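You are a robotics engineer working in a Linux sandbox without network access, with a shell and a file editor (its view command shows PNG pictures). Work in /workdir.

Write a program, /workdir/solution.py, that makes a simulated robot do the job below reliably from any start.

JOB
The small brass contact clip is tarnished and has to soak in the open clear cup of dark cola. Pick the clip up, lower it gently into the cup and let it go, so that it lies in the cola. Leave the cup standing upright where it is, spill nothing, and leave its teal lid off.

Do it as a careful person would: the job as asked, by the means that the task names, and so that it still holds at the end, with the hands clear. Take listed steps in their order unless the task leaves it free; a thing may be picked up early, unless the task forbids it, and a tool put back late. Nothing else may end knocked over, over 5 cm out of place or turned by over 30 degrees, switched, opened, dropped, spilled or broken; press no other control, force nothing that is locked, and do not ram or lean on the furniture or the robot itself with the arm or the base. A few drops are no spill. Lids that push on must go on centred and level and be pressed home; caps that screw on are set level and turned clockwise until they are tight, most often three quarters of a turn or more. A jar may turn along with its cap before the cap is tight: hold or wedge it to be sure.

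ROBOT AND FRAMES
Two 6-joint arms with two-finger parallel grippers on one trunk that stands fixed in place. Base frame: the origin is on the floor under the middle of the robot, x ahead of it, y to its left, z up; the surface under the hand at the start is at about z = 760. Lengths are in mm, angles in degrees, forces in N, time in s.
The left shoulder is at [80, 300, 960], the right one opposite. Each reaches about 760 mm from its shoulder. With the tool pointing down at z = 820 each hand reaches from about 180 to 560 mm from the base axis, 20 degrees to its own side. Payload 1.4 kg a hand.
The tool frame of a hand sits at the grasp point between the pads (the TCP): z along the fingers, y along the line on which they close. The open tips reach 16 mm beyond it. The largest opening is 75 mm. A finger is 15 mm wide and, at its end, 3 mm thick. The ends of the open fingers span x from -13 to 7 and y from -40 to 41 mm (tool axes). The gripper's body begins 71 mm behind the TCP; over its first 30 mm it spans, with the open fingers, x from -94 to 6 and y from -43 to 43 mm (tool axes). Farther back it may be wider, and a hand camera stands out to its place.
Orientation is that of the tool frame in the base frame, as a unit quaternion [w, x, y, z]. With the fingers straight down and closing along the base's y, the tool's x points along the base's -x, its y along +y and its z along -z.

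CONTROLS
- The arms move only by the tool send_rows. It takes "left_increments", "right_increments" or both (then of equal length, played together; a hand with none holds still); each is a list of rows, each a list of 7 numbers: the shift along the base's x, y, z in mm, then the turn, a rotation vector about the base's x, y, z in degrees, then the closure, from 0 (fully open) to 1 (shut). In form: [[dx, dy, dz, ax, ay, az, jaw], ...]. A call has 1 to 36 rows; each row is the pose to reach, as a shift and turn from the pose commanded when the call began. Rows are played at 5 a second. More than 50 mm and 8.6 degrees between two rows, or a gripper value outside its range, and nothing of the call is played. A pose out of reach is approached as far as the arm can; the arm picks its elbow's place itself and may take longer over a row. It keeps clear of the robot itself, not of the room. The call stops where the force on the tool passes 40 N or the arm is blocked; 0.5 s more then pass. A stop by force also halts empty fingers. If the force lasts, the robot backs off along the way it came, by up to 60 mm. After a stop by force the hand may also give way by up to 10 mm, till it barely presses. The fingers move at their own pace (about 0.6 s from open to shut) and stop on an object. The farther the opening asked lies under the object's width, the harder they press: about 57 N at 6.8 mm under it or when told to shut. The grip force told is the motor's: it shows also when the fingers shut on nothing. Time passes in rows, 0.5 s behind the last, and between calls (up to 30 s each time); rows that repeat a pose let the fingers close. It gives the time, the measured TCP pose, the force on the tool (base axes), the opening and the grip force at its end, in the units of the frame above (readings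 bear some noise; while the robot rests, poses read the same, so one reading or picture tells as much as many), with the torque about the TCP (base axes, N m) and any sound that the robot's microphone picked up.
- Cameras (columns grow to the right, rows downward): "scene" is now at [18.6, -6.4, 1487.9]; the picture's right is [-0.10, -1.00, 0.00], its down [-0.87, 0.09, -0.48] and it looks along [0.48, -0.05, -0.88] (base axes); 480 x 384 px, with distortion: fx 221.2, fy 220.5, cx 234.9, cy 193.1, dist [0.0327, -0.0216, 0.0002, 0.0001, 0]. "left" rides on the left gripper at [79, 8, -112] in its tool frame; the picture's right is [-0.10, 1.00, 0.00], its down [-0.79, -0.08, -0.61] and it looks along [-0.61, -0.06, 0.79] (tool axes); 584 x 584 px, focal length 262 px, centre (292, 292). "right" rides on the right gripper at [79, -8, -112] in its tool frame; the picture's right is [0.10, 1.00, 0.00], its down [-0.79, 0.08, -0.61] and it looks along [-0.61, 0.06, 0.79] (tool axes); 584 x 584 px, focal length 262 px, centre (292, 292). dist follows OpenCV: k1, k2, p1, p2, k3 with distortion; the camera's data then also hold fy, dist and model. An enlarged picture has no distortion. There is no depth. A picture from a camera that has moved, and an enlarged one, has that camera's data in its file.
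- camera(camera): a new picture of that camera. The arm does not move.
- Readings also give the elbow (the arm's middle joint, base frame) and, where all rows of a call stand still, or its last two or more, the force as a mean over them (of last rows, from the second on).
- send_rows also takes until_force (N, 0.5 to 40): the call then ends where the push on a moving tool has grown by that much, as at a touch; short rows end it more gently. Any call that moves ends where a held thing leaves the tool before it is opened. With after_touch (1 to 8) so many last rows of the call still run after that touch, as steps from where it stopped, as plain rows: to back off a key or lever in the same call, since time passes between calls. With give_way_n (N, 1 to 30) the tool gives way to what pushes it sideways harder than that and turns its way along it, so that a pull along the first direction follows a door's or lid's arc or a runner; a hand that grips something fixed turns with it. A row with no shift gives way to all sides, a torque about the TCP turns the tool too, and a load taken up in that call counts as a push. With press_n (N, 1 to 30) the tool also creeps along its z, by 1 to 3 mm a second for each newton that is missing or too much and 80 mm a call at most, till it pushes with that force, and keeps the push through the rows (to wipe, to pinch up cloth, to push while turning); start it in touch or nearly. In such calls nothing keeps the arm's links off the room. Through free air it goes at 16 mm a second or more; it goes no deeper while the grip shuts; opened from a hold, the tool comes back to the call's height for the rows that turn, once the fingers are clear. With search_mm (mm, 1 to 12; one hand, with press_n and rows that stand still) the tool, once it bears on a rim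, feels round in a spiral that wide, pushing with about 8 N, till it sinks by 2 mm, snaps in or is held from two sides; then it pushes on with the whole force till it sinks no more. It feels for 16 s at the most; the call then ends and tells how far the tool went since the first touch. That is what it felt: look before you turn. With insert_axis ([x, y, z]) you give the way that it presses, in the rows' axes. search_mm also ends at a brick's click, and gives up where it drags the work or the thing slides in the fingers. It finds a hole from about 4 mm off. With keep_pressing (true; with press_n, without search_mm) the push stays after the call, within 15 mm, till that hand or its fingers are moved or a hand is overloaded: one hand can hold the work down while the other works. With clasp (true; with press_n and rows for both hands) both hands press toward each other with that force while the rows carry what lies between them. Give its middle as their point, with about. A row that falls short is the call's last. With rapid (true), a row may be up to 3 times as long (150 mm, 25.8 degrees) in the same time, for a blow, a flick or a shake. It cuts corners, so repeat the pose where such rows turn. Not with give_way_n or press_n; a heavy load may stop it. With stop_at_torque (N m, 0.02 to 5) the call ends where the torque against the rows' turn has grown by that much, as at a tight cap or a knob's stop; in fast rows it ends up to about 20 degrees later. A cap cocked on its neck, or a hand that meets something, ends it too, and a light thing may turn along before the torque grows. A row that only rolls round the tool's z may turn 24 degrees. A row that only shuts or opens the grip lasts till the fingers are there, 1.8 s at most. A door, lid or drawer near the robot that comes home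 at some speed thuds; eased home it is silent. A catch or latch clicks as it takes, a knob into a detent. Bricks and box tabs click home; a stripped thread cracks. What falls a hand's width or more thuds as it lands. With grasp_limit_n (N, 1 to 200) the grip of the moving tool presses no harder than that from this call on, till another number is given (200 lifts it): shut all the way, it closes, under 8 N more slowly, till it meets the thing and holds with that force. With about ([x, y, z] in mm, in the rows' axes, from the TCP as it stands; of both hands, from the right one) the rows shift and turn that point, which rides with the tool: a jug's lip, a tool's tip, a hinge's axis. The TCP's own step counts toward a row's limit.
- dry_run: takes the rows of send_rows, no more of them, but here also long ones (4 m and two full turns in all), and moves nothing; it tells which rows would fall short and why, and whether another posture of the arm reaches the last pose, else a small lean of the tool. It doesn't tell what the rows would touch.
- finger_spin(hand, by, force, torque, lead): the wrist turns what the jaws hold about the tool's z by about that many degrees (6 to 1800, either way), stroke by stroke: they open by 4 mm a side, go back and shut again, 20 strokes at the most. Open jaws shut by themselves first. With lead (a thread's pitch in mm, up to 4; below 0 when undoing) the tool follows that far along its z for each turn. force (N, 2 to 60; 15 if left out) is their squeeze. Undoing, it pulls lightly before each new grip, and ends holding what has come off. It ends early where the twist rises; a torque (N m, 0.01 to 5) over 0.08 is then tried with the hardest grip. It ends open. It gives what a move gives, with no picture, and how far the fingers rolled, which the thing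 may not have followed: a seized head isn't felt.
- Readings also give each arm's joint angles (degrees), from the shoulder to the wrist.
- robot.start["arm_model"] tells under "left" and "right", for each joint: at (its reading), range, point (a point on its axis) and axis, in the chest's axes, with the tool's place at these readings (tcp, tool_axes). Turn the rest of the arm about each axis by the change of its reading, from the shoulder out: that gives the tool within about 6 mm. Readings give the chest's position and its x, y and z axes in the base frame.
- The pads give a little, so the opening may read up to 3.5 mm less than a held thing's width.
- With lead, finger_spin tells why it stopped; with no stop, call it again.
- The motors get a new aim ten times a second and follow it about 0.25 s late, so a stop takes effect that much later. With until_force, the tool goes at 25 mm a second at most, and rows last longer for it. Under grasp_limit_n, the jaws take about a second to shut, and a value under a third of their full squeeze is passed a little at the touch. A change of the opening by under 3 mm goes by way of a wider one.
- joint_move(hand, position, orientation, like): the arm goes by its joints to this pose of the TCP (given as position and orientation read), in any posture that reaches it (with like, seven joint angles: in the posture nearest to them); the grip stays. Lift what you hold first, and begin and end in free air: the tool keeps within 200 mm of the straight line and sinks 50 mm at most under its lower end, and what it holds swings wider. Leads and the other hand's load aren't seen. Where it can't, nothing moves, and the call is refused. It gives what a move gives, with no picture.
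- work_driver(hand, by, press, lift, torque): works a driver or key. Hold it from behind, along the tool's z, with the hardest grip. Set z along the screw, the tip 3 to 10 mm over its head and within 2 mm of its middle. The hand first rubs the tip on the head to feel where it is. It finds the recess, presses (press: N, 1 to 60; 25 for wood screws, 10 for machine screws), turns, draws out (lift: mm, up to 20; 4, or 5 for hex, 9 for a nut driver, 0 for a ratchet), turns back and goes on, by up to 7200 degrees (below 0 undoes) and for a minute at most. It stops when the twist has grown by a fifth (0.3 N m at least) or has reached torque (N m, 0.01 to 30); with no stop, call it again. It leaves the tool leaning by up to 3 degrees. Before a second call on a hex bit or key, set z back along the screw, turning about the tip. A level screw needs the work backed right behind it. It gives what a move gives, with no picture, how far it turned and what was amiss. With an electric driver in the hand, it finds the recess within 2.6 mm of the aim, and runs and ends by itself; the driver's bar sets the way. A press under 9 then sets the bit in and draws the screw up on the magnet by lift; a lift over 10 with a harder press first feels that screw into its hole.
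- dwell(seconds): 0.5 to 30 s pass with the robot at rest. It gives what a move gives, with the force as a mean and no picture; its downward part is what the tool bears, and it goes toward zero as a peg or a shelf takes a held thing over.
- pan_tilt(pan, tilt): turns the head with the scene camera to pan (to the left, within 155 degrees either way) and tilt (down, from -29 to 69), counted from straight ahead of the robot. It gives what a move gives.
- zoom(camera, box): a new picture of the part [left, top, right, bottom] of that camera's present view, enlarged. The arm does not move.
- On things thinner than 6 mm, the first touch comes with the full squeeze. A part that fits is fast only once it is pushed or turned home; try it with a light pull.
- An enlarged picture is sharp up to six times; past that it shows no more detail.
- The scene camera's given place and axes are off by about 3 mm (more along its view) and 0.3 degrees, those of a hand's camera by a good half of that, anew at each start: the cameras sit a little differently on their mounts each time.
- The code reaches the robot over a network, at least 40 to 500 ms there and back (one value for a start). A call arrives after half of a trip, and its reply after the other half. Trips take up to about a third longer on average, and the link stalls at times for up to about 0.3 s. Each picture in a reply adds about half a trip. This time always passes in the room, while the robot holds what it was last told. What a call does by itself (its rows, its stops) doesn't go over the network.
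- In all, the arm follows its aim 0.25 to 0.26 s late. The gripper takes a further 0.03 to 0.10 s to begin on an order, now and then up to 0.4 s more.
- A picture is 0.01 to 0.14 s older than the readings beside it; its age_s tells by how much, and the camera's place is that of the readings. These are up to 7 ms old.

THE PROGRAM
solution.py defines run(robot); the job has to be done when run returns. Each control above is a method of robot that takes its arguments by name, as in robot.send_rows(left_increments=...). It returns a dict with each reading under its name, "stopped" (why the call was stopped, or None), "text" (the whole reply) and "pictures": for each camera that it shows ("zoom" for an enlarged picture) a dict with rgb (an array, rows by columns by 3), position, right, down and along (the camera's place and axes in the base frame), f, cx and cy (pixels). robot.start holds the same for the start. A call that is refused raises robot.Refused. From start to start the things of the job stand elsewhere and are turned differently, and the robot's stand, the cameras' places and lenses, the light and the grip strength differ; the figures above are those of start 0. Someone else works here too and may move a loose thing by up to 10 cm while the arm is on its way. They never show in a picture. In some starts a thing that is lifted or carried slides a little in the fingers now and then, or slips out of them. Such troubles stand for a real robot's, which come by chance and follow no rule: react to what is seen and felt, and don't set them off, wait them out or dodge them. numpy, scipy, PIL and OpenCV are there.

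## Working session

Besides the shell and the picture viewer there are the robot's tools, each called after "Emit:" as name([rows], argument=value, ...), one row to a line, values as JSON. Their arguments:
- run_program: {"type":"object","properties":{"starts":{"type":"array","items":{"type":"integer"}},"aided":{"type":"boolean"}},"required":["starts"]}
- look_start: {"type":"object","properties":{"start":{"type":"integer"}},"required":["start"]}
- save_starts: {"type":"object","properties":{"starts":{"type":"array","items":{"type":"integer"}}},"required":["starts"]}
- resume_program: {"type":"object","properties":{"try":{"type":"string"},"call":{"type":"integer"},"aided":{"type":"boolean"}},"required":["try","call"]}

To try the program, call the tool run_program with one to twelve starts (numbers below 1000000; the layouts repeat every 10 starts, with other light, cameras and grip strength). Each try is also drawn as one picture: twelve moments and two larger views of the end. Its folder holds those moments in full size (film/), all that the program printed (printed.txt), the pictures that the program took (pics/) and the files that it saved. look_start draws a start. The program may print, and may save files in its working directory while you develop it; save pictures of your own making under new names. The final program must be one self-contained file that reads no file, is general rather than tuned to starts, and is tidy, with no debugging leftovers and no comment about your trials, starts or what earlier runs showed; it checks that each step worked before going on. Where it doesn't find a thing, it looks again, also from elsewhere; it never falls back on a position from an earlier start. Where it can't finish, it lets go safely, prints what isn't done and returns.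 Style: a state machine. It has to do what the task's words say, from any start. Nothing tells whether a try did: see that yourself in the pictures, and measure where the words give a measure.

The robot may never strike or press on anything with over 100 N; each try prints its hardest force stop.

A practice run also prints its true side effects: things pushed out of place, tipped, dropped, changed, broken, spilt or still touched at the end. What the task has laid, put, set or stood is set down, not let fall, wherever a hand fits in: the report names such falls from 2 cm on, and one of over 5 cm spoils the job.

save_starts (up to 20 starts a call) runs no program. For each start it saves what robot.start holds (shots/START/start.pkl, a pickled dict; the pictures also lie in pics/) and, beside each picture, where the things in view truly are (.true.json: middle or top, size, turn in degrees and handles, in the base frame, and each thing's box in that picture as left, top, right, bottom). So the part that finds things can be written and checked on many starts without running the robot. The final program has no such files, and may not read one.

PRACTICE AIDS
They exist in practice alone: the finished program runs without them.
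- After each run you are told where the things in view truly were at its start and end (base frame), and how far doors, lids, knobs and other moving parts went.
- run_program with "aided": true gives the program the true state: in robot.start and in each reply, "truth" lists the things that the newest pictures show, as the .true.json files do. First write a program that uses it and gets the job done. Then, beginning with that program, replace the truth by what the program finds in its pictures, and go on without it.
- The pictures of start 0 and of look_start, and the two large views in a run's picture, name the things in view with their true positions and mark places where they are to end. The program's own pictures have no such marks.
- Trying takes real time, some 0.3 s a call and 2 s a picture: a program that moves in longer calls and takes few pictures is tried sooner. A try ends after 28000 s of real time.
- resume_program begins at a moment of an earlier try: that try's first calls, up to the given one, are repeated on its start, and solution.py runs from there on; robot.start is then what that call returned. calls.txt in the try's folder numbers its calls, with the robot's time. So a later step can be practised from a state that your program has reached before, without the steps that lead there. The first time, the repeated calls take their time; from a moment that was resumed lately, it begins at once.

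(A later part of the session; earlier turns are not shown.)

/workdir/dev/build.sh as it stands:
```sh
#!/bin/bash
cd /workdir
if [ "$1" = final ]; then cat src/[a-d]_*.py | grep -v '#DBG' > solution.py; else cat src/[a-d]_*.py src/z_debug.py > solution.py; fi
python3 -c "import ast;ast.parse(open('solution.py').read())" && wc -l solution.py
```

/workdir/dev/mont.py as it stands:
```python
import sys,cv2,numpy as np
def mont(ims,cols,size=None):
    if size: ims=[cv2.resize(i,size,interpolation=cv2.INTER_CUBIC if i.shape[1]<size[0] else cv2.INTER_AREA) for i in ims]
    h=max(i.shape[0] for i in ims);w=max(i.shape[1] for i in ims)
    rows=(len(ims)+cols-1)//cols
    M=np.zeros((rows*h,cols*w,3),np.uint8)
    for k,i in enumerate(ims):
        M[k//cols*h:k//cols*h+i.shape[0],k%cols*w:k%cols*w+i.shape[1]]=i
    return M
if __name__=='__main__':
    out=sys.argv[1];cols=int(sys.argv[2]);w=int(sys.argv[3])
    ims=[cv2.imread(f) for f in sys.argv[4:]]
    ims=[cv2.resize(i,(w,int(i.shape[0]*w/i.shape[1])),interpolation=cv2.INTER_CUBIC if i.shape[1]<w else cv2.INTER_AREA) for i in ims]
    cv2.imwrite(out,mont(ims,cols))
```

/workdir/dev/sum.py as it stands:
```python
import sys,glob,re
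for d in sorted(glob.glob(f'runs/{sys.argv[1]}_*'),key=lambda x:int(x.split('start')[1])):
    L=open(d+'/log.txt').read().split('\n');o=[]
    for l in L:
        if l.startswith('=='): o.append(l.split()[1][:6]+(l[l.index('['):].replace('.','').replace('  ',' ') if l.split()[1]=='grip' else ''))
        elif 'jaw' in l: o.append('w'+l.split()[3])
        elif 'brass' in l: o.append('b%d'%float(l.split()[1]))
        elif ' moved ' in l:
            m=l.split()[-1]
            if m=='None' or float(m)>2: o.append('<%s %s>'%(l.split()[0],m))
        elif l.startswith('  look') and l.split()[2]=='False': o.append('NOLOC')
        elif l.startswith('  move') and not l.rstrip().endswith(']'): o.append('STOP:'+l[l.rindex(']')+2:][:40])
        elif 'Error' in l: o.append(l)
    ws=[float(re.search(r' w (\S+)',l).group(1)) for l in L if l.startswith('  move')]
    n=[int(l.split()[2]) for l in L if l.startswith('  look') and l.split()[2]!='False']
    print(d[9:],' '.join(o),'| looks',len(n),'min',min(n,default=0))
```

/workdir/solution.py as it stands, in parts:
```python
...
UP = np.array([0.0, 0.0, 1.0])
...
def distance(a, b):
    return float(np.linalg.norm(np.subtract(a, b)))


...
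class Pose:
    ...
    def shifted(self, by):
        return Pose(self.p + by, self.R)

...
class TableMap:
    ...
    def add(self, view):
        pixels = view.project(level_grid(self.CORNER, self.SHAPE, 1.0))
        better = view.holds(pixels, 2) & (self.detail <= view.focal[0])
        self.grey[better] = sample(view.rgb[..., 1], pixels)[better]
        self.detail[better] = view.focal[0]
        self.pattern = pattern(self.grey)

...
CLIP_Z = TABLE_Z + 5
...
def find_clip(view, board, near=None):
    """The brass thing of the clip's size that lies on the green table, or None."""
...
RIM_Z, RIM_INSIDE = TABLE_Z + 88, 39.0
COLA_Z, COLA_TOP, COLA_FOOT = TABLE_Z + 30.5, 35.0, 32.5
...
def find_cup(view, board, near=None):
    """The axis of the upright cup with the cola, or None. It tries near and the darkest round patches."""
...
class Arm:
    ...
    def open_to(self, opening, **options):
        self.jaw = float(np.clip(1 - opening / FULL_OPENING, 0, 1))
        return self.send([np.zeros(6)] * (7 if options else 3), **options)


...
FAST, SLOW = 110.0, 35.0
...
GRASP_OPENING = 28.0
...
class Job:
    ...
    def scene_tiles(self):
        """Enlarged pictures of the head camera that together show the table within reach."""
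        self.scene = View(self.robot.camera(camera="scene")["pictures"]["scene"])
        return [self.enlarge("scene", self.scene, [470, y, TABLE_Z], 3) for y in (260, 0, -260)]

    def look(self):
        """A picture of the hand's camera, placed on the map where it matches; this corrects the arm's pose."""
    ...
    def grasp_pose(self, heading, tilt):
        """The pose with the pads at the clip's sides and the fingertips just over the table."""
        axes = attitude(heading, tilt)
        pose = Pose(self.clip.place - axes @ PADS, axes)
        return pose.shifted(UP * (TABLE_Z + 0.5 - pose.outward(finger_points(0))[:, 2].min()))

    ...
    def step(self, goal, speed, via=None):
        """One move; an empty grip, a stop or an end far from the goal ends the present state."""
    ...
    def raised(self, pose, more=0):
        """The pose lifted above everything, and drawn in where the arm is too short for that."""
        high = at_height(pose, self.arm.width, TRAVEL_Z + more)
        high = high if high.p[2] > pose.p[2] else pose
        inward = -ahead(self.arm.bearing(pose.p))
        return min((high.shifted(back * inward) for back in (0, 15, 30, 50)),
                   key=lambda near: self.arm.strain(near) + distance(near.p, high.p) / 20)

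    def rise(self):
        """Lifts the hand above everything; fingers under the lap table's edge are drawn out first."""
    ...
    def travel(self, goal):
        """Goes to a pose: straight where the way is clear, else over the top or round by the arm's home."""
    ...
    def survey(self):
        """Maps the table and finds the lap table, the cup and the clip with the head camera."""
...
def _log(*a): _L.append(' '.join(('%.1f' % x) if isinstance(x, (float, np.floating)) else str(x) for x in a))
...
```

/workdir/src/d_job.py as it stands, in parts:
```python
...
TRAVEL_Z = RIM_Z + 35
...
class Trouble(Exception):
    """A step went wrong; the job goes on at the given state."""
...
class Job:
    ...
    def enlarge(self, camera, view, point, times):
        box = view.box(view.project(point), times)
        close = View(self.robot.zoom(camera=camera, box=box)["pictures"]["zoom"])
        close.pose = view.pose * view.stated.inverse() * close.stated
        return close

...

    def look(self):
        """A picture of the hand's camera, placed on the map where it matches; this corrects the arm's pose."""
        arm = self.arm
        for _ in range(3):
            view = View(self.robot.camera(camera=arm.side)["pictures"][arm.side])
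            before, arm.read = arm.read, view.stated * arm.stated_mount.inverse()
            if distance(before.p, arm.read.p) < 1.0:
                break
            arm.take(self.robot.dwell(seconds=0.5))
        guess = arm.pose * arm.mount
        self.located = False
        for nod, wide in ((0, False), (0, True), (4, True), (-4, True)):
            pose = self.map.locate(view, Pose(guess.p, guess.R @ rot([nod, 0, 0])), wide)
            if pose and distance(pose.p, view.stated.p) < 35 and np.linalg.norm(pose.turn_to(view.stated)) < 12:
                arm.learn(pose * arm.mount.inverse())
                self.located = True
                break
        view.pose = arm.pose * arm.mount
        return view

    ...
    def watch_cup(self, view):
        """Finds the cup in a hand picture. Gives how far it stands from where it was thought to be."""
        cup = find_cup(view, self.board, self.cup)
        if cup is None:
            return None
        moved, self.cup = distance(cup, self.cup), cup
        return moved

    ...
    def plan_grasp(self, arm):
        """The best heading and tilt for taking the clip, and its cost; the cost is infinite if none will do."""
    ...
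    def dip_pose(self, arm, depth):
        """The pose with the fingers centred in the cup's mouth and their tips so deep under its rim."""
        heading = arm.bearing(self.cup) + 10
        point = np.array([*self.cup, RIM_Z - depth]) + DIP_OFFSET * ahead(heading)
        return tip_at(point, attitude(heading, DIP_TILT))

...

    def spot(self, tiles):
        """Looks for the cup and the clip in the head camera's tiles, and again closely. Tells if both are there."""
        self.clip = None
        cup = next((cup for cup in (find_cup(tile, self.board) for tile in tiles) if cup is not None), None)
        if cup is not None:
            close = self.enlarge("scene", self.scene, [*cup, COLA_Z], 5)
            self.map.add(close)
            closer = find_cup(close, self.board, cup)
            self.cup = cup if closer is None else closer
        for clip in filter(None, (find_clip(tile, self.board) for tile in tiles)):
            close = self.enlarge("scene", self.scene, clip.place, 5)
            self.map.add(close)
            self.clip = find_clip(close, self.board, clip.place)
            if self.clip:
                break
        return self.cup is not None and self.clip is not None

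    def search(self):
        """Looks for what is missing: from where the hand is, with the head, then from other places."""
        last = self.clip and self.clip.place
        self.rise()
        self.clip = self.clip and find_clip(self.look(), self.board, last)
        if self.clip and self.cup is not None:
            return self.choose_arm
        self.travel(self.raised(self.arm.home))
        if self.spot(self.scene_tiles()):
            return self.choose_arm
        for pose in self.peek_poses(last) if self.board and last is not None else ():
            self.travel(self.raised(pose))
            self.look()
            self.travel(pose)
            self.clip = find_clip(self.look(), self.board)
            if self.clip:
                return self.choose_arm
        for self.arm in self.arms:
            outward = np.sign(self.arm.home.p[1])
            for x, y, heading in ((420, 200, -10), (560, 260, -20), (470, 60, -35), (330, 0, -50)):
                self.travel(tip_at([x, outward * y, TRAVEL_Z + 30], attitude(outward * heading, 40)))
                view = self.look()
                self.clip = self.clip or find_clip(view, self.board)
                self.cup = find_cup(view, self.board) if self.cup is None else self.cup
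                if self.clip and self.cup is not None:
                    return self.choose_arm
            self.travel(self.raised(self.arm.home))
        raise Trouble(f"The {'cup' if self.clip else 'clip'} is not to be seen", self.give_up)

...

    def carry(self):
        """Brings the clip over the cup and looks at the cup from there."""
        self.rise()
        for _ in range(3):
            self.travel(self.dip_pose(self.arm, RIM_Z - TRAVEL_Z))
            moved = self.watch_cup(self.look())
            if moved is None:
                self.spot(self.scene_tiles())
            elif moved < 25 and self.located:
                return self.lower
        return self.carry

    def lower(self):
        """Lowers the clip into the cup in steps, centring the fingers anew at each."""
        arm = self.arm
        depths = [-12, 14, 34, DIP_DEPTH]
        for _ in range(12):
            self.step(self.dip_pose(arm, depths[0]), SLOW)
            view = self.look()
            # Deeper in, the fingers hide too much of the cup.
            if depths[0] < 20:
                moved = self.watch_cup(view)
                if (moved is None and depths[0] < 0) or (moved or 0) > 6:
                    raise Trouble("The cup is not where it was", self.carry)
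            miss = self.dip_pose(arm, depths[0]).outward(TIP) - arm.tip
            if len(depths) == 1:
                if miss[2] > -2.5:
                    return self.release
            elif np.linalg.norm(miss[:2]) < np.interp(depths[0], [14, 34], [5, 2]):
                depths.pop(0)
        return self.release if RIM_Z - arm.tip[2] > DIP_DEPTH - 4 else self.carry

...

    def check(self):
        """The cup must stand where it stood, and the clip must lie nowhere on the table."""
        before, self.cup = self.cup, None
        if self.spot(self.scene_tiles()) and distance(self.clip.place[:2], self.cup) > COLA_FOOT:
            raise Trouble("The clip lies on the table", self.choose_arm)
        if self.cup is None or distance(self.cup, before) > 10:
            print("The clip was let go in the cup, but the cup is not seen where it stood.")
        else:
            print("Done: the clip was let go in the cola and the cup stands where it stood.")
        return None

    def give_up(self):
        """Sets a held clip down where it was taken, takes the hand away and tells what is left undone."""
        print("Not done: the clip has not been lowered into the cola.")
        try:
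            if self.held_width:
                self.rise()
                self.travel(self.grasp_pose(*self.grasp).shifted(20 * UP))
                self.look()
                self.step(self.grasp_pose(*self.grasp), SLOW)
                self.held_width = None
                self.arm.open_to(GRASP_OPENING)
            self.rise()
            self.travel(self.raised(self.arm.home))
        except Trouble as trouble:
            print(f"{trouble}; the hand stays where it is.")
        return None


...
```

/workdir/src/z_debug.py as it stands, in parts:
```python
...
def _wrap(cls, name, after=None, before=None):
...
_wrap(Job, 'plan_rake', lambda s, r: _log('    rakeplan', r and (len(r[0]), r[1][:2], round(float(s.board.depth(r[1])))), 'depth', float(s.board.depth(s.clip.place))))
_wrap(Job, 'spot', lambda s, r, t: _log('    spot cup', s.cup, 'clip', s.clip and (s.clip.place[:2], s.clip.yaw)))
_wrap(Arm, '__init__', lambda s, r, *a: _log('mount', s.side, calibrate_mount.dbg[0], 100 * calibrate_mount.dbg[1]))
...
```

View /workdir/runs/018_start308/film.png

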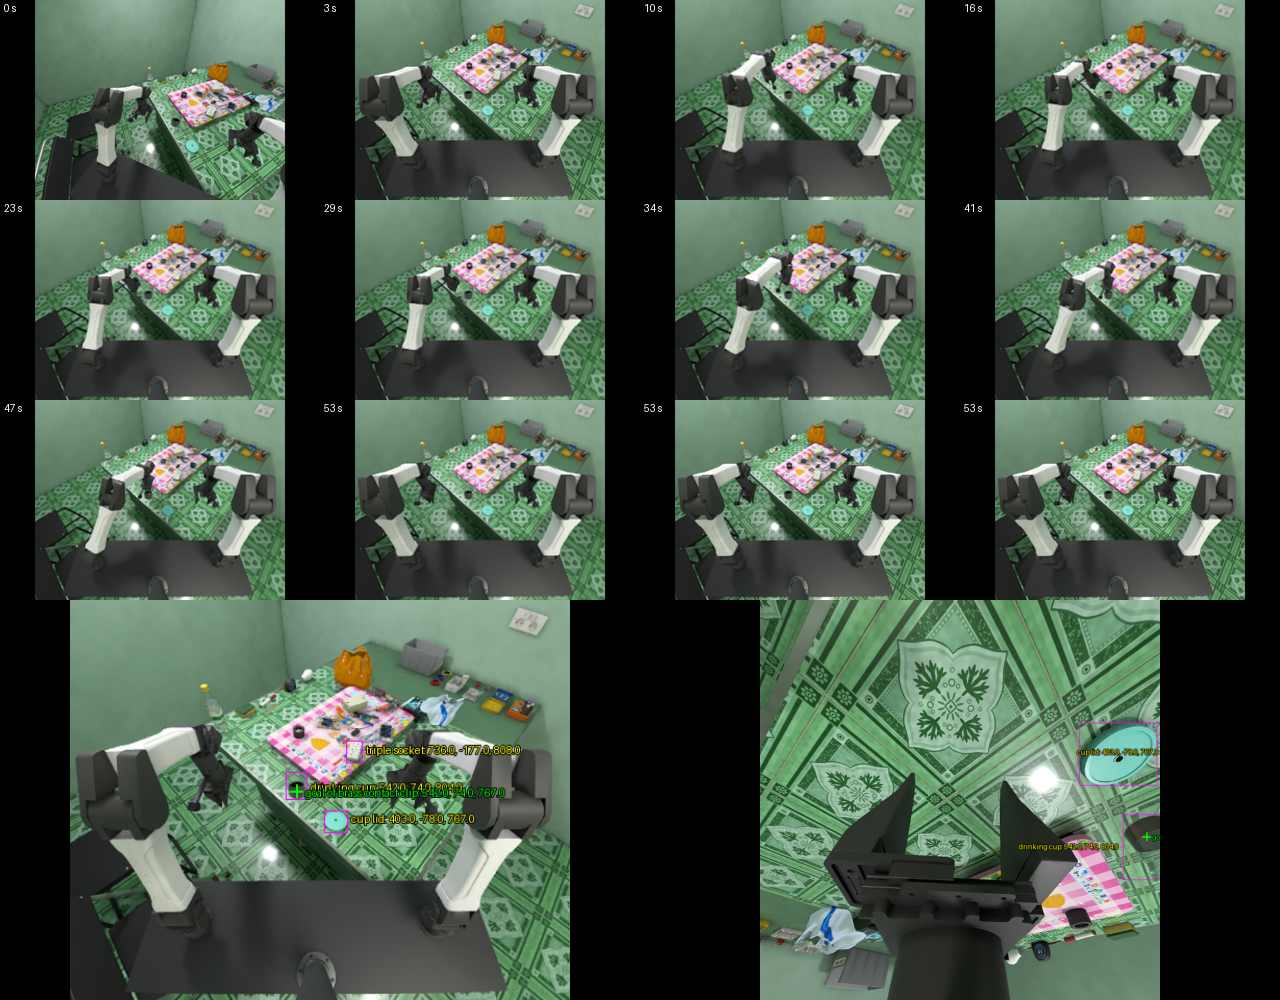

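```bash
cd /workdir && cut -c1-170 runs/018_start308/log.txt; grep -A8 '== release' runs/018_start303/log.txt | cut -c1-170; python3 dev/show.py 130 4 018_start308:2,3,5,6,8,9,10,11
```

```text
mount left [-2.2  1.4 -1. ] 78.8
mount right [ 3.8  0.2 -4.4] 100.0
== survey None
    spot cup [542.1  73.3] clip (array([584.8, 194.7]), 116)
== choose_arm None
== approach None
  move t 10.1 tip [571.4 198.3 884.8] err [ 0.5 -0.4 -1.4] 0.3 w 27.7 F [-7.1  1.9 -1.6] 
  look 0 90 shift [-0.3 -2.4  1.4] [-0.5 -1.9 -0.9] tip [571.7 195.8 885.4]
    clip [585.3 194.7] 28 fit 0.4 moved 0.4
== close_in [26. 20.]
  move t 15.9 tip [586.1 193.2 817.8] err [-0.1 -0.2  0.5] 0.4 w 27.7 F [-4.1  0.8  0.1] 
  look 1 114 shift [-2.4 -5.4  0.3] [-2.   0.5 -0. ] tip [583.6 191.1 816.9]
    clip [585.9 192.4] 212 fit 0.8 moved 2.4
  move t 18.0 tip [586.7 190.9 782.8] err [-2.3  0.3 -1.9] 0.8 w 27.7 F [-0.3  0.1  0.8] 
  look 2 84 shift [-2.2 -5.5  0.2] [-1.9  0.5  0.1] tip [584.3 191.7 781. ]
    clip [586.3 191.9] 212 fit 0.7 moved 0.7
== straddle [-62.  25.]
  move t 20.1 tip [587.1 190.4 762.3] err [ 2.4 -0.2  2. ] 0.3 w 27.7 F [-0.3 -0.9  1.4] 
  look 3 85 shift [-2.4 -5.2  0.6] [-2.   0.6  0.1] tip [588.7 190.8 765. ]
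    clip [586. 192.] 208 fit 0.6 moved 0.4
  move t 23.4 tip [586.8 190.5 760.1] err [ 1.1 -0.6  2.4] 0.7 w 27.4 F [-1.8  0.8  3.2] 
  look 4 79 shift [-2.6 -5.5  0.9] [-2.   0.6  0.1] tip [587.5 190.2 762.9]
    clip [585.9 192. ] 212 fit 0.6 moved 0.1
== grip [-62.  25.]
  jaw 0.0 -> 11.0 G 22.0 
  move t 28.7 tip [588.1 188.8 782.7] err [-2.1  0.  -6.3] 0.6 w 11.0 F [-0.4  0.2 -1.9] 
  look 5 71 shift [-2.9 -4.9 -0.3] [-1.9  0.6 -0. ] tip [585.8 189.9 775.2]
    brass 144.6
== carry [-62.  25.]
  move t 31.2 tip [571.1 192.9 885.4] err [ 0.6 -0.8 -2.2] 0.3 w 11.0 F [ 1.2  0.6 -2.7] 
  move t 34.4 tip [546.4  72.1 883. ] err [1.  1.4 5.3] 0.7 w 11.0 F [-3.3  2.   0. ] 
  look 6 148 shift [-0.1 -3.3  0.6] [-1.6 -1.6 -0.7] tip [550.3  75.2 889.6]
    cup [542.1  73. ] q 85.7 moved 0.3
== lower [-62.  25.]
  move t 36.8 tip [546.4  71.8 860. ] err [-1.2 -0.2 -1.8] 0.3 w 11.0 F [-1.8  0.1  1. ] 
  look 7 148 shift [-0.1 -2.8  0.4] [-1.7 -1.8 -0.7] tip [544.8  72.3 858.4]
    cup [542.  73.] q 86.8 moved 0.1
  move t 38.9 tip [546.4  71.8 834. ] err [ 0.5 -0.5  1.6] 0.4 w 11.0 F [ 0.5 -1.4  2.2] 
  look 8 139 shift [-0.1 -3.2  0.5] [-1.7 -1.7 -0.7] tip [546.3  71.2 835.9]
    cup [541.9  73.3] q 84.9 moved 0.3
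  move t 41.1 tip [546.2  72.1 814. ] err [ 1.6  0.3 -0.4] 0.5 w 11.0 F [-1.6  0.5  1.6] 
  look 9 128 shift [-1.3 -4.9  0.9] [-1.6 -1.7 -0.4] tip [546.3  70.8 814. ]
  move t 43.2 tip [546.2  72.1 804. ] err [-0.5 -0.2 -0.8] 0.4 w 11.0 F [-1.  -0.2  0.5] 
  look 10 132 shift [-1.3 -5.1  1.1] [-1.6 -1.7 -0.4] tip [545.6  71.6 803.3]
== release [-62.  25.]
  jaw 15.5 -> 14.9 G 0.1 
  look 11 122 shift [-1.2 -5.2  1.1] [-1.5 -1.7 -0.4] tip [545.5  71.7 803.1]
    brass 0.0
== withdraw [-62.  25.]
  move t 47.0 tip [546.2  72.1 823. ] err [ 0.1 -0.  -1.1] 0.1 w 14.9 F [-0.3 -0.3 -2. ] 
  move t 49.0 tip [546.2  72.1 883. ] err [0.5 0.1 1.3] 0.3 w 14.9 F [-6.3  3.1 -1.3] 
  move t 52.6 tip [396.8 300.8 882.6] err [ 1.5 -0.3  2. ] 0.3 w 14.9 F [ 4.1 -0.9 -0.3] 
== check [-62.  25.]
    spot cup [542.7  73.5] clip None
== release [22. 20.]
  jaw 15.6 -> 20.0 G 0.1 
  look 11 123 shift [-2.6 -2.1  2.1] [ 0.5 -3.4  0.5] tip [422.2  72.3 801.8]
    brass 0.0
== withdraw [22. 20.]
  move t 40.4 tip [424.4  71.8 823. ] err [1.  0.2 2.2] 0.8 w 15.6 F [ 0.  -0.7 -1.7] 
  move t 42.4 tip [424.4  71.8 883. ] err [ 1.2 -0.2 -0. ] 0.4 w 15.6 F [-0.2  1.3 -2.4] 
  move t 45.6 tip [392.4 298.2 882.6] err [-0.5 -0.  -0.9] 0.7 w 15.6 F [-3.5 -0.8  0. ] 
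== check [22. 20.]
```

View /workdir/dev/m1.png

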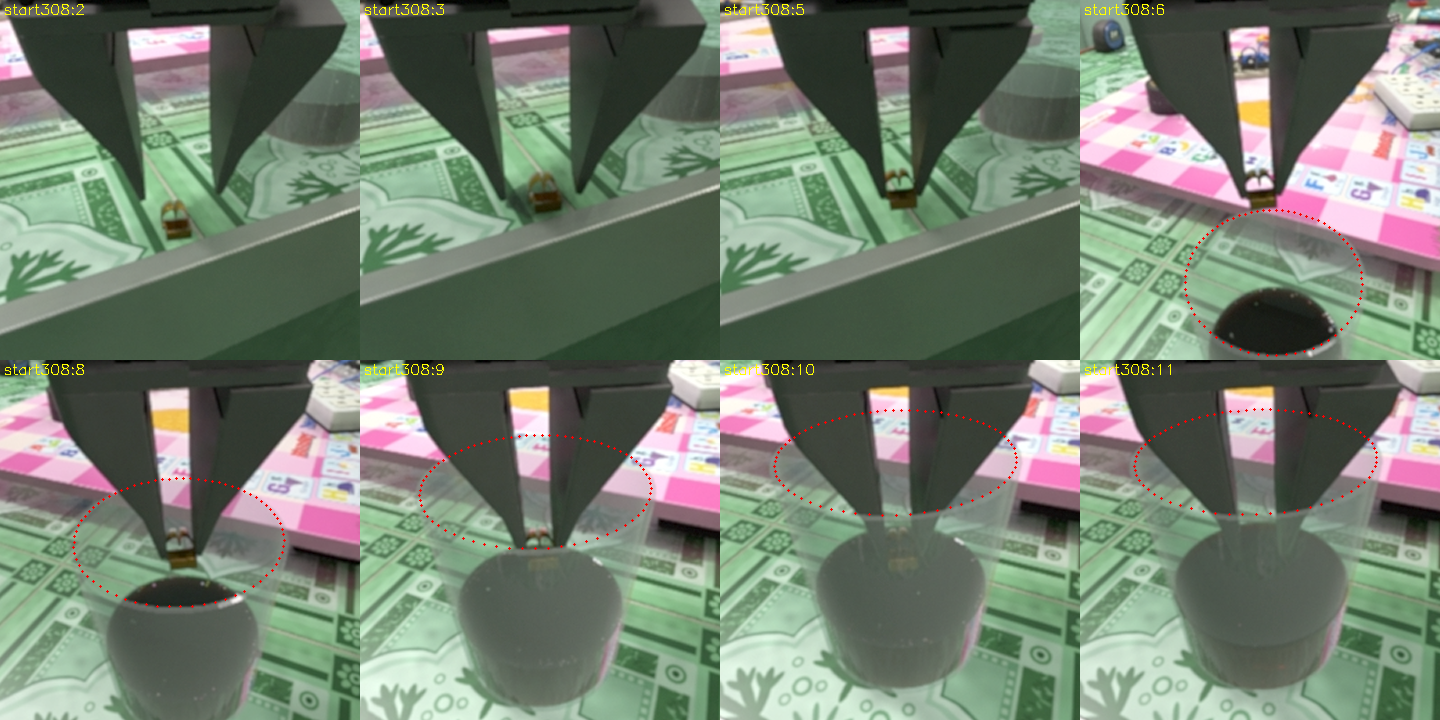

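```bash
cd /workdir && cat dev/setup_under.py; cat > dev/setup_modes.py <<'EOF'

# staging
import copy
def setup(J):
    J.survey()
    cups = dict(cup=(398,121), right=(357,37), search=(421,69), giveup=(418,142), right2=(359,62), cup2=(495,-4))
    mode = min(cups, key=lambda k: distance(cups[k], J.cup)); _log('MODE', mode); print('MODE', mode)
    if mode.startswith('cup'):
        carry = J.carry; done = []
        def fake():
            if not done:
                done.append(1); J.cup = J.cup + (np.array([-30, 85]) if mode == 'cup' else np.array([-70, 60]))
            return carry()
        fake.__name__ = 'carry'; J.carry = fake
        return J.choose_arm
    if mode == 'search':
        spot = J.spot; n = []
        def fake(t):
            n.append(1); r = spot(t)
            if len(n) < 2: J.clip = None; return False
            return r
        J.spot = fake; J.clip = None
        return J.search
    if mode == 'giveup':
        J.watch_cup = lambda v: None
        return J.choose_arm
    state = J.choose_arm
    while state != J.carry:
        J.visits[state] += 1
        try: state = state()
        except Trouble as t: state = t.state
    a = J.arm; J.rise()
    J.clip.place = np.array([400., -70., CLIP_Z]) if mode == 'right' else np.array([430., -40., CLIP_Z]); J.grasp = (-40., 15.)
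    J.travel(J.raised(J.grasp_pose(*J.grasp))); J.look()
    for h in (40, 12, 0):
        J.step(J.grasp_pose(*J.grasp).shifted(h * UP), SLOW); J.look()
    J.held_width = None; a.open_to(GRASP_OPENING); J.rise(); J.travel(J.raised(a.home))
    J.spot(J.scene_tiles()); J.visits.clear()
    J.arms = J.arms[1:]; J.arm = J.arms[0]
    return J.choose_arm
EOF
dev/build.sh && cat dev/setup_modes.py >> solution.py
```

```text
import copy,random
def setup(J):
    state=J.survey
    while state!=J.grip:
        try: state=state()
        except Trouble as t: state=t.state
    J.grip();a=J.arm;old=copy.copy(J.clip)
    layout=min(SPOTS,key=lambda k:distance(k,J.cup));spot,depth=SPOTS[layout]
    p=np.array([*spot,CLIP_Z]);h=J.board.inward(p);p=p-(J.board.depth(p)+30)*ahead(h)
    J.clip.place=p;g=(h+random.uniform(-20,40),30)
    J.travel(J.grasp_pose(*g).shifted(20*UP));J.look();J.step(J.grasp_pose(*g),SLOW);J.held_width=None;a.open_to(28);J.rise();J.watch_clip(closely=True)
    a.open_to(75);p=J.clip.place;side=1
    ax=attitude(h,69)@rot([0,0,90*side]);P=at_height(Pose(p-16*ahead(h)-ax@(0.5,-side*37.5,16),ax),75,TABLE_Z)
    J.travel(P.shifted(25*UP));J.look();J.step(P,SLOW);J.look();J.step(P,SLOW)
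    J.step(P.shifted((9+30+depth)*ahead(h)),20);J.look();J.step(P,SLOW);J.rise()
    a.open_to(28);J.clip=old;J.clip.place=p-15*ahead(h)+25*ahead(h+90);J.grasp=J.plan_grasp(a)[1]
    J.travel(J.raised(J.grasp_pose(*J.grasp)));J.look()
    _L.clear();_log('pushed to depth',depth);print('pushed to',depth)
    return J.close_in
1233 solution.py
```

Emit:
run_program(starts=[310,311,313,315,316,317])

```text
start 310: the program ran to its end; ended at 52 s after 43 calls; force stops 0; side effects: none; picture: runs/019_start310/film.png
truly, at the start (base frame, mm): brass contact clip middle [599.0, 216.0, 765.0], turned 88.0 degrees; drinking cup middle [398.0, 121.0, 804.0], turned -64.0 degrees; triple socket middle [595.0, -177.0, 808.0], turned -17.0 degrees; socket lead middle [672.0, -286.0, 811.0]; cup lid middle [262.0, -78.0, 767.0], turned -45.0 degrees; socket lead middle [689.0, -255.0, 814.0]; switch module middle [705.0, -336.0, 811.0], turned -14.0 degrees; switch plate middle [730.0, -343.0, 803.0], turned -14.0 degrees; socket module middle [728.0, -198.0, 805.0], turned -40.0 degrees; twin socket module middle [743.0, -346.0, 812.0], turned -14.0 degrees; wire offcut middle [782.0, -250.0, 798.0]; insulating tape roll middle [722.0, 77.0, 821.0], turned -5.0 degrees; insulating tape roll middle [722.0, 77.0, 804.0], turned -45.0 degrees; lap table middle [778.0, -141.0, 778.0], turned -45.0 degrees; nipper pliers middle [828.0, -249.0, 809.0], turned -33.0 degrees; silver-side wire tail middle [769.0, -70.0, 823.0]
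truly, at the end (base frame, mm): drinking cup middle [398.0, 121.0, 804.0], turned -64.0 degrees; triple socket middle [595.0, -177.0, 808.0], turned -17.0 degrees; socket lead middle [672.0, -286.0, 811.0]; cup lid middle [262.0, -78.0, 767.0], turned -45.0 degrees; socket lead middle [689.0, -255.0, 814.0]; switch module middle [705.0, -336.0, 811.0], turned -14.0 degrees; jumper wire middle [717.0, -366.0, 824.0]; jumper wire middle [729.0, -350.0, 825.0]; switch plate middle [730.0, -343.0, 803.0], turned -14.0 degrees; socket module middle [728.0, -198.0, 805.0], turned -40.0 degrees; twin socket module middle [743.0, -346.0, 812.0], turned -14.0 degrees; wire offcut middle [782.0, -250.0, 798.0]; insulating tape roll middle [722.0, 77.0, 821.0], turned -5.0 degrees; insulating tape roll middle [722.0, 77.0, 804.0], turned -45.0 degrees; lap table middle [778.0, -141.0, 778.0], turned -45.0 degrees; nipper pliers middle [828.0, -249.0, 809.0], turned -33.0 degrees
MODE cup
Done: the clip was let go in the cola and the cup stands where it stood.

start 311: the program crashed; ended at 31 s after 26 calls; force stops 0; side effects: contact clip is still touched; picture: runs/019_start311/film.png
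truly, at the start (base frame, mm): drinking cup middle [357.0, 37.0, 804.0], turned -94.0 degrees; triple socket middle [595.0, -177.0, 808.0], turned -17.0 degrees; socket lead middle [672.0, -286.0, 811.0]; cup lid middle [262.0, -78.0, 767.0], turned -45.0 degrees; socket lead middle [689.0, -255.0, 814.0]; switch module middle [705.0, -336.0, 811.0], turned -14.0 degrees; switch plate middle [730.0, -343.0, 803.0], turned -14.0 degrees; socket module middle [728.0, -198.0, 805.0], turned -40.0 degrees; twin socket module middle [743.0, -346.0, 812.0], turned -14.0 degrees; wire offcut middle [782.0, -250.0, 798.0]; insulating tape roll middle [722.0, 77.0, 821.0], turned -5.0 degrees; insulating tape roll middle [722.0, 77.0, 804.0], turned -45.0 degrees; lap table middle [778.0, -141.0, 778.0], turned -45.0 degrees; nipper pliers middle [828.0, -249.0, 809.0], turned -33.0 degrees; silver-side wire tail middle [769.0, -70.0, 823.0]
truly, at the end (base frame, mm): brass contact clip middle [405.0, -66.0, 801.0], turned -39.0 degrees; drinking cup middle [357.0, 37.0, 804.0], turned -94.0 degrees; cup lid middle [262.0, -78.0, 767.0], turned -45.0 degrees; triple socket middle [595.0, -177.0, 808.0], turned -17.0 degrees; socket lead middle [672.0, -286.0, 811.0]; socket lead middle [689.0, -255.0, 814.0]; switch module middle [705.0, -336.0, 811.0], turned -14.0 degrees; switch plate middle [730.0, -343.0, 803.0], turned -14.0 degrees; insulating tape roll middle [722.0, 77.0, 804.0], turned -45.0 degrees; insulating tape roll middle [722.0, 77.0, 821.0], turned -5.0 degrees; socket module middle [728.0, -198.0, 805.0], turned -40.0 degrees; twin socket module middle [743.0, -346.0, 812.0], turned -14.0 degrees; silver-side wire tail middle [769.0, -70.0, 823.0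]; lap table middle [778.0, -141.0, 778.0], turned -45.0 degrees; link wire middle [787.0, -52.0, 820.0]; wire offcut middle [782.0, -250.0, 798.0]
MODE right
Traceback (most recent call last):
  File "solution.py", line 1228, in run
    job = Job(robot); job.run(setup(job))
                              ~~~~~^^^^^
  File "solution.py", line 1269, in setup
    J.step(J.grasp_pose(*J.grasp).shifted(h * UP), SLOW); J.look()
    ~~~~~~^^^^^^^^^^^^^^^^^^^^^^^^^^^^^^^^^^^^^^^^^^^^^^
  File "solution.py", line 910, in step
    raise Trouble(f"The arm stopped ({stopped or 'held back'})", self.carry if self.held_width else self.search)
<run_path>.Trouble: The arm stopped (held back)

start 313: the program ran to its end; ended at 60 s after 52 calls; force stops 0; side effects: none; picture: runs/019_start313/film.png
truly, at the start (base frame, mm): brass contact clip middle [488.0, 219.0, 765.0], turned 109.0 degrees; drinking cup middle [421.0, 69.0, 804.0], turned -156.0 degrees; triple socket middle [595.0, -177.0, 808.0], turned -17.0 degrees; socket lead middle [672.0, -286.0, 811.0]; cup lid middle [262.0, -78.0, 767.0], turned -45.0 degrees; socket lead middle [689.0, -255.0, 814.0]; switch module middle [705.0, -336.0, 811.0], turned -14.0 degrees; long screw middle [712.0, -221.0, 798.0], turned -51.0 degrees; switch plate middle [730.0, -343.0, 803.0], turned -14.0 degrees; socket module middle [728.0, -198.0, 805.0], turned -40.0 degrees; twin socket module middle [743.0, -346.0, 812.0], turned -14.0 degrees; wire offcut middle [782.0, -250.0, 798.0]; insulating tape roll middle [722.0, 77.0, 821.0], turned -5.0 degrees; insulating tape roll middle [722.0, 77.0, 804.0], turned -45.0 degrees; lap table middle [778.0, -141.0, 778.0], turned -45.0 degrees; nipper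 pliers middle [828.0, -249.0, 809.0], turned -33.0 degrees
truly, at the end (base frame, mm): drinking cup middle [421.0, 69.0, 804.0], turned -156.0 degrees; triple socket middle [595.0, -177.0, 808.0], turned -17.0 degrees; socket lead middle [672.0, -286.0, 811.0]; cup lid middle [262.0, -78.0, 767.0], turned -45.0 degrees; socket lead middle [689.0, -255.0, 814.0]; switch module middle [705.0, -336.0, 811.0], turned -14.0 degrees; switch plate middle [730.0, -343.0, 803.0], turned -14.0 degrees; socket module middle [728.0, -198.0, 805.0], turned -40.0 degrees; twin socket module middle [743.0, -346.0, 812.0], turned -14.0 degrees; wire offcut middle [782.0, -250.0, 798.0]; insulating tape roll middle [722.0, 77.0, 821.0], turned -5.0 degrees; insulating tape roll middle [722.0, 77.0, 804.0], turned -45.0 degrees; lap table middle [778.0, -141.0, 778.0], turned -45.0 degrees; nipper pliers middle [828.0, -249.0, 809.0], turned -33.0 degrees; wire scrap middle [754.0, -513.0, 762.0]; silver-side wire tail middle [769.0, -70.0, 823.0]
MODE search
Done: the clip was let go in the cola and the cup stands where it stood.

start 315: the program ran to its end; ended at 165 s after 323 calls; force stops 0; side effects: none; picture: runs/019_start315/film.png
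truly, at the start (base frame, mm): brass contact clip middle [606.0, 270.0, 765.0], turned -53.0 degrees; drinking cup middle [418.0, 142.0, 804.0], turned -103.0 degrees; triple socket middle [595.0, -177.0, 808.0], turned -17.0 degrees; cup lid middle [262.0, -78.0, 767.0], turned -45.0 degrees; socket lead middle [672.0, -286.0, 811.0]; socket lead middle [689.0, -255.0, 814.0]; switch module middle [705.0, -336.0, 811.0], turned -14.0 degrees; switch plate middle [730.0, -343.0, 803.0], turned -14.0 degrees; socket module middle [728.0, -198.0, 805.0], turned -40.0 degrees; twin socket module middle [743.0, -346.0, 812.0], turned -14.0 degrees; insulating tape roll middle [722.0, 77.0, 821.0], turned -5.0 degrees; wire offcut middle [782.0, -250.0, 798.0]; insulating tape roll middle [722.0, 77.0, 804.0], turned -45.0 degrees; lap table middle [778.0, -141.0, 778.0], turned -45.0 degrees; nipper pliers middle [828.0, -249.0, 809.0], turned -33.0 degrees; silver-side wire tail middle [769.0, -70.0, 823.0]
truly, at the end (base frame, mm): brass contact clip middle [493.0, 172.0, 765.0], turned -52.0 degrees; drinking cup middle [418.0, 142.0, 804.0], turned -103.0 degrees; triple socket middle [595.0, -177.0, 808.0], turned -17.0 degrees; cup lid middle [262.0, -78.0, 767.0], turned -45.0 degrees; socket lead middle [672.0, -286.0, 811.0]; socket lead middle [689.0, -255.0, 814.0]; switch module middle [705.0, -336.0, 811.0], turned -14.0 degrees; switch plate middle [730.0, -343.0, 803.0], turned -14.0 degrees; socket module middle [728.0, -198.0, 805.0], turned -40.0 degrees; twin socket module middle [743.0, -346.0, 812.0], turned -14.0 degrees; insulating tape roll middle [722.0, 77.0, 821.0], turned -5.0 degrees; wire offcut middle [782.0, -250.0, 798.0]; insulating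 tape roll middle [722.0, 77.0, 804.0], turned -45.0 degrees; lap table middle [778.0, -141.0, 778.0], turned -45.0 degrees; nipper pliers middle [828.0, -249.0, 809.0], turned -33.0 degrees
MODE giveup
The step 'carry' keeps failing; next: give_up.
Not done: the clip has not been lowered into the cola.

start 316: the program ran to its end; ended at 62 s after 51 calls; force stops 0; side effects: none; picture: runs/019_start316/film.png
truly, at the start (base frame, mm): brass contact clip middle [601.0, 178.0, 765.0], turned 18.0 degrees; drinking cup middle [495.0, -4.0, 804.0], turned -64.0 degrees; cup lid middle [403.0, -78.0, 767.0], turned -45.0 degrees; triple socket middle [736.0, -177.0, 808.0], turned -17.0 degrees; socket lead middle [813.0, -286.0, 811.0]; socket lead middle [831.0, -255.0, 814.0]
truly, at the end (base frame, mm): drinking cup middle [495.0, -4.0, 804.0], turned -64.0 degrees; cup lid middle [403.0, -78.0, 767.0], turned -45.0 degrees; triple socket middle [736.0, -177.0, 808.0], turned -17.0 degrees; socket lead middle [813.0, -286.0, 811.0]; socket lead middle [831.0, -255.0, 814.0]
MODE cup2
Done: the clip was let go in the cola and the cup stands where it stood.

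start 317: the program crashed; ended at 43 s after 26 calls; force stops 0; side effects: lap table is still touched; contact clip is still touched; picture: runs/019_start317/film.png
truly, at the start (base frame, mm): drinking cup middle [359.0, 62.0, 804.0], turned 24.0 degrees; triple socket middle [595.0, -177.0, 808.0], turned -17.0 degrees; cup lid middle [262.0, -78.0, 767.0], turned -45.0 degrees; socket lead middle [672.0, -286.0, 811.0]; socket lead middle [689.0, -255.0, 814.0]; switch module middle [705.0, -336.0, 811.0], turned -14.0 degrees; switch plate middle [730.0, -343.0, 803.0], turned -14.0 degrees; socket module middle [728.0, -198.0, 805.0], turned -40.0 degrees; twin socket module middle [743.0, -346.0, 812.0], turned -14.0 degrees; wire offcut middle [782.0, -250.0, 798.0]; insulating tape roll middle [722.0, 77.0, 821.0], turned -5.0 degrees; insulating tape roll middle [722.0, 77.0, 804.0], turned -45.0 degrees; lap table middle [778.0, -141.0, 778.0], turned -45.0 degrees; nipper pliers middle [828.0, -249.0, 809.0], turned -33.0 degrees; silver-side wire tail middle [769.0, -70.0, 823.0]
truly, at the end (base frame, mm): brass contact clip middle [422.0, -40.0, 801.0], turned 50.0 degrees; drinking cup middle [359.0, 62.0, 804.0], turned 24.0 degrees; cup lid middle [262.0, -78.0, 767.0], turned -45.0 degrees; triple socket middle [595.0, -177.0, 808.0], turned -17.0 degrees; socket lead middle [672.0, -286.0, 811.0]; socket lead middle [689.0, -255.0, 814.0]; switch module middle [705.0, -336.0, 811.0], turned -14.0 degrees; insulating tape roll middle [722.0, 77.0, 804.0], turned -45.0 degrees; insulating tape roll middle [722.0, 77.0, 821.0], turned -5.0 degrees; socket module middle [728.0, -198.0, 805.0], turned -40.0 degrees; switch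 plate middle [730.0, -343.0, 803.0], turned -14.0 degrees; silver-side wire tail middle [769.0, -70.0, 823.0]; twin socket module middle [743.0, -346.0, 812.0], turned -14.0 degrees; link wire middle [787.0, -52.0, 820.0]; lap table middle [778.0, -141.0, 778.0], turned -45.0 degrees; wired module middle [800.0, -74.0, 808.0], turned -12.0 degrees
MODE right2
Traceback (most recent call last):
  File "solution.py", line 1228, in run
    job = Job(robot); job.run(setup(job))
                              ~~~~~^^^^^
  File "solution.py", line 1269, in setup
    J.step(J.grasp_pose(*J.grasp).shifted(h * UP), SLOW); J.look()
    ~~~~~~^^^^^^^^^^^^^^^^^^^^^^^^^^^^^^^^^^^^^^^^^^^^^^
  File "solution.py", line 910, in step
    raise Trouble(f"The arm stopped ({stopped or 'held back'})", self.carry if self.held_width else self.search)
<run_path>.Trouble: The arm stopped (held back)
```

```bash
cd /workdir && python3 dev/sum.py 019 | cut -c1-400; grep -E 'spot|clip \[' runs/019_start315/log.txt | cut -c1-150 | head -14; tail -14 runs/019_start315/log.txt | cut -c1-160; grep -A14 '== carry' runs/019_start310/log.txt | cut -c1-160;  grep -A22 '== search' runs/019_start313/log.txt | cut -c1-160; tail -12 runs/019_start317/log.txt | head -5 | cut -c1-200; grep move runs/019_start317/log.txt | tail -3
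```

```text
start310 survey choose approa close_ stradd grip[ 2 20] w11.1 b147 carry <cup 91.1> lower releas w15.0 b0 withdr check | looks 12 min 77
start311 survey choose approa close_ stradd grip[-20 20] w13.6 b158 | looks 7 min 107
start313 survey search choose approa <clip 2.2> close_ stradd grip[22 20] w10.9 b130 carry lower releas w14.7 b0 withdr check | looks 13 min 56
start315 survey choose approa close_ stradd grip[38 20] w10.7 b156 carry carry carry carry carry carry carry carry carry carry carry carry give_u w28.1 | looks 43 min 49
start316 survey choose approa close_ stradd grip[16 20] w13.6 b171 carry <cup 92.1> lower releas w17.3 b0 withdr check | looks 16 min 62
start317 survey choose approa close_ stradd grip[26 20] w11.2 b128 | looks 7 min 77
    spot cup [420.8 144.8] clip (array([609.3, 273.5]), 308)
    clip [609.2 273.5] 308 fit 0.2 moved 0.1
    clip [609.1 273.4] 308 fit 0.8 moved 0.2
    clip [609.1 273.5] 308 fit 0.6 moved 0.1
    clip [608.4 273.1] 308 fit 0.8 moved 0.8
    clip [608.5 273. ] 308 fit 0.8 moved 0.1
    spot cup [420.8 144.8] clip (array([498.7, 177.3]), 172)
    spot cup [420.8 144.8] clip (array([491.2, 172.6]), 172)
    spot cup [420.8 144.8] clip (array([500.5, 172.1]), 172)
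    spot cup [420.8 144.8] clip (array([497.4, 173.9]), 168)
    spot cup [420.8 144.8] clip (array([494.3, 174.5]), 136)
    spot cup [420.8 144.8] clip (array([498.6, 173.7]), 172)
    spot cup [420.8 144.8] clip (array([496.7, 174.6]), 172)
    spot cup [420.8 144.8] clip (array([493.1, 172.4]), 172)
  move t 145.8 tip [425.2 143.7 883. ] err [-0.3 -0.5  2. ] 0.6 w 10.7 F [ 2.3 -0.9  0.1] 
  look 40 118 shift [ 1.7  4.1 -0.5] [-0.4  0.4 -0.1] tip [424.1 143.4 884. ]
    spot cup [420.8 144.8] clip (array([497. , 173.2]), 168)
  move t 149.0 tip [425.2 143.8 883. ] err [ 0.6  0.3 -1.2] 0.3 w 10.7 F [-3.1  2.1 -0.1] 
  look 41 116 shift [ 2.1  5.2 -0.1] [-0.4  0.3 -0.3] tip [425.6 145.3 882. ]
    spot cup [420.8 144.8] clip (array([497.2, 174.8]), 168)
== give_up [38. 20.]
  move t 154.1 tip [498.3 175.6 884.8] err [ 2.1 -0.6  0.3] 0.5 w 10.7 F [-6.4  1.  -1. ] 
  move t 156.1 tip [498.3 175.6 782.3] err [ 0.  -0.3  1.2] 0.3 w 10.7 F [-0.1  0.   2.1] 
  look 42 50 shift [ 2.3  3.7 -0. ] [-0.3 -0.1 -0.1] tip [498.4 173.4 783.7]
  move t 158.3 tip [498.3 175.6 762.3] err [0.3 0.3 0.1] 0.5 w 10.7 F [ 0.6 -0.5  2.1] 
  jaw 28.0 -> 28.1 G 0.0 
  move t 161.9 tip [499.8 174.9 884.9] err [-2.1  1.2 -1.2] 0.4 w 28.1 F [ 0.8 -0.7 -2.6] 
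  move t 164.9 tip [397.7 301.2 882.7] err [ 1.6 -0.8  2.5] 0.5 w 28.1 F [ 4.5 -0.9 -0.2] 
== carry [ 2. 20.]
  move t 26.3 tip [591.6 219.2 884.7] err [2.1 0.7 0.1] 0.1 w 11.1 F [-0.2  0.  -2.6] 
  move t 29.4 tip [376.  209.1 883. ] err [ 0.5 -0.7  4.4] 0.6 w 11.0 F [ 3.6 -0.5 -0.3] 
  look 5 77 shift [1.8 4.5 1.7] [ 0.   0.3 -0.2] tip [374.8 208.  889.8]
    cup [401.7 123.7] q 81.2 moved 91.1
  move t 32.2 tip [406.  122.3 883. ] err [-1.4  2.6 -2.3] 0.7 w 11.0 F [-3.6  2.7  0. ] 
  look 6 132 shift [2.2 5.3 1. ] [-0.1  0.3 -0.2] tip [404.8 125.8 880. ]
    cup [402.  123.8] q 80.5 moved 0.4
== lower [ 2. 20.]
  move t 34.6 tip [406.3 122.5 860. ] err [ 0.2 -1.5 -1.5] 0.3 w 11.0 F [0.1 0.3 0.4] 
  look 7 136 shift [2.5 5.3 1.2] [-0.1  0.4 -0.2] tip [406.5 121.3 858.4]
    cup [402.2 123.8] q 80.3 moved 0.2
  move t 36.9 tip [406.5 122.4 834. ] err [ 1.  -0.   1.6] 0.4 w 11.0 F [ 0.2 -0.6  1. ] 
  look 8 120 shift [1.6 4.  1. ] [0.  0.4 0.1] tip [406.4 121.3 835.4]
    cup [402.3 123.9] q 79.5 moved 0.2
== search None
  move t 7.6 tip [392.2 300.2 882.9] err [-0.4 -0.  -0.2] 0.1 w 75.1 F [-0.8  0.4 -1.4] 
    spot cup [418.   62.2] clip (array([485.4, 210.3]), 96)
  move t 12.8 tip [420. 200. 913.] err [ 0.4 -0.2  2.9] 0.3 w 75.1 F [2.2 0.6 1. ] 
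  look 0 56 shift [ -5.3 -11.2   9.8] [ 0.7 -3.5  0.8] tip [415.2 188.6 926.1]
== choose_arm None
== approach None
  move t 17.7 tip [488.2 211.2 884.8] err [-1.5  0.3 -4.5] 0.5 w 28.4 F [-4.9  0.5 -1.6] 
  look 1 96 shift [ -3.8 -11.2   3.2] [ 2.1 -2.9  0.6] tip [488.  211.1 873.3]
    clip [484.7 211. ] 112 fit 0.3 moved 2.2
== close_in [14. 20.]
  move t 20.4 tip [485.9 211.5 817.3] err [ 1.5 -1.6  0.5] 0.3 w 28.4 F [ 2.3 -0.3  1.6] 
  look 2 91 shift [-2.9 -9.2  3.2] [ 2.3 -2.7  0.1] tip [487.7 212.  817.4]
    clip [485.  211.2] 112 fit 0.8 moved 0.4
  move t 22.9 tip [486.3 211.7 782.3] err [0.8 0.2 2.4] 0.3 w 28.4 F [-0.1  0.9  0.6] 
  look 3 72 shift [-2.9 -9.2  3.2] [ 2.5 -2.8  0. ] tip [486.6 212.1 784.2]
    clip [486.6 211.7] 292 fit 0.7 moved 1.7
== straddle [22. 20.]
  move t 25.3 tip [487.8 212.2 761.8] err [-1.2  0.3  0.5] 0.5 w 28.3 F [2.2 0.7 3. ] 
  look 4 58 shift [-2.8 -9.2  3.1] [ 2.3 -2.7 -0. ] tip [486.4 212.8 761.9]
    clip [486.6 211.7] 292 fit 0.7 moved 0.0
== grip [22. 20.]
  jaw 0.0 -> 10.9 G 21.8 
  move t 43.2 tip [430.8 -40.7 773.7] err [ 2.  -1.8 22.7] 0.8 w 11.1 F [ 4.  -3.1 11.4] 
Traceback (most recent call last):
  File "solution.py", line 1228, in run
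    job = Job(robot); job.run(setup(job))
                              ~~~~~^^^^^
```

```bash
cd /workdir && python3 - <<'EOF'
p='src/d_job.py'; s=open(p).read()
def cut(a,b): return s[s.index(a):s.index(b)]
old=cut('    def spot(self, tiles):','    def search(self):')
s=s.replace(old,'')
new='''    def spot_cup(self, tiles):
        """Looks for the cup in the head camera's tiles, and again closely. Tells whether it is seen."""
        cup = next((cup for cup in (find_cup(tile, self.board) for tile in tiles) if cup is not None), None)
        if cup is not None:
            close = self.enlarge("scene", self.scene, [*cup, COLA_Z], 5)
            self.map.add(close)
            closer = find_cup(close, self.board, cup)
            self.cup = cup if closer is None else closer
        return cup is not None

    def spot_clip(self, tiles):
        """Looks for the clip in the head camera's tiles, and again closely. Tells whether it is seen."""
        self.clip = None
        for clip in filter(None, (find_clip(tile, self.board) for tile in tiles)):
            close = self.enlarge("scene", self.scene, clip.place, 5)
            self.map.add(close)
            self.clip = find_clip(close, self.board, clip.place)
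            if self.clip:
                return True
        return False

    def spot(self, tiles):
        """Looks for both things with the head camera. Tells whether their places are known."""
        self.spot_cup(tiles)
        return self.spot_clip(tiles) and self.cup is not None

'''
s=s.replace('    def look(self):',new+'    def look(self):')
s=s.replace(cut('    def carry(self):','    def lower(self):'),'''    def carry(self):
        """Brings the clip over the cup and looks at the cup; if it is gone, clears the head camera's view."""
        self.rise()
        self.travel(self.dip_pose(self.arm, RIM_Z - TRAVEL_Z))
        moved = self.watch_cup(self.look())
        if moved is None:
            self.travel(self.raised(self.grasp_pose(*self.grasp)))
            self.spot_cup(self.scene_tiles())
            return self.carry
        return self.lower if moved < 25 and self.located else self.carry

''')
s=s.replace(cut('    def check(self):','    def give_up(self):'),'''    def check(self):
        """The cup must stand where it stood, and the clip must lie nowhere on the table."""
        before, tiles = self.cup, self.scene_tiles()
        standing = self.spot_cup(tiles) and distance(self.cup, before) < 10
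        if self.spot_clip(tiles) and distance(self.clip.place[:2], self.cup) > COLA_FOOT:
            raise Trouble("The clip lies on the table", self.choose_arm)
        if standing:
            print("Done: the clip was let go in the cola and the cup stands where it stood.")
        else:
            print("The clip was let go in the cup, but the cup is not seen where it stood.")
        return None

''')
open(p,'w').write(s)
p='src/z_debug.py'; s=open(p).read()
s=s.replace("_wrap(Job, 'spot', lambda s, r, t: _log('    spot cup', s.cup, 'clip', s.clip and (s.clip.place[:2], s.clip.yaw)))","_wrap(Job, 'spot_cup', lambda s, r, t: _log('    spot cup', r, s.cup))\n_wrap(Job, 'spot_clip', lambda s, r, t: _log('    spot clip', s.clip and (s.clip.place[:2], s.clip.yaw)))")
open(p,'w').write(s)
p='dev/setup_modes.py'; s=open(p).read()
s=s.replace("np.array([400., -70., CLIP_Z]) if mode == 'right' else np.array([430., -40., CLIP_Z]); J.grasp = (-40., 15.)","np.array([340., -55., CLIP_Z]) if mode == 'right' else np.array([355., -35., CLIP_Z]); J.grasp = J.plan_grasp(a)[1]; _log('put', J.grasp)")
s=s.replace("np.array([-30, 85]) if mode == 'cup'","np.array([-60, 190]) if mode == 'cup'")
s=s.replace("        J.watch_cup = lambda v: None\n","        J.watch_cup = lambda v: None; J.MOST_VISITS = 3\n")
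open(p,'w').write(s)
EOF
dev/build.sh && cat dev/setup_modes.py >> solution.py
```

```text
1243 solution.py
```

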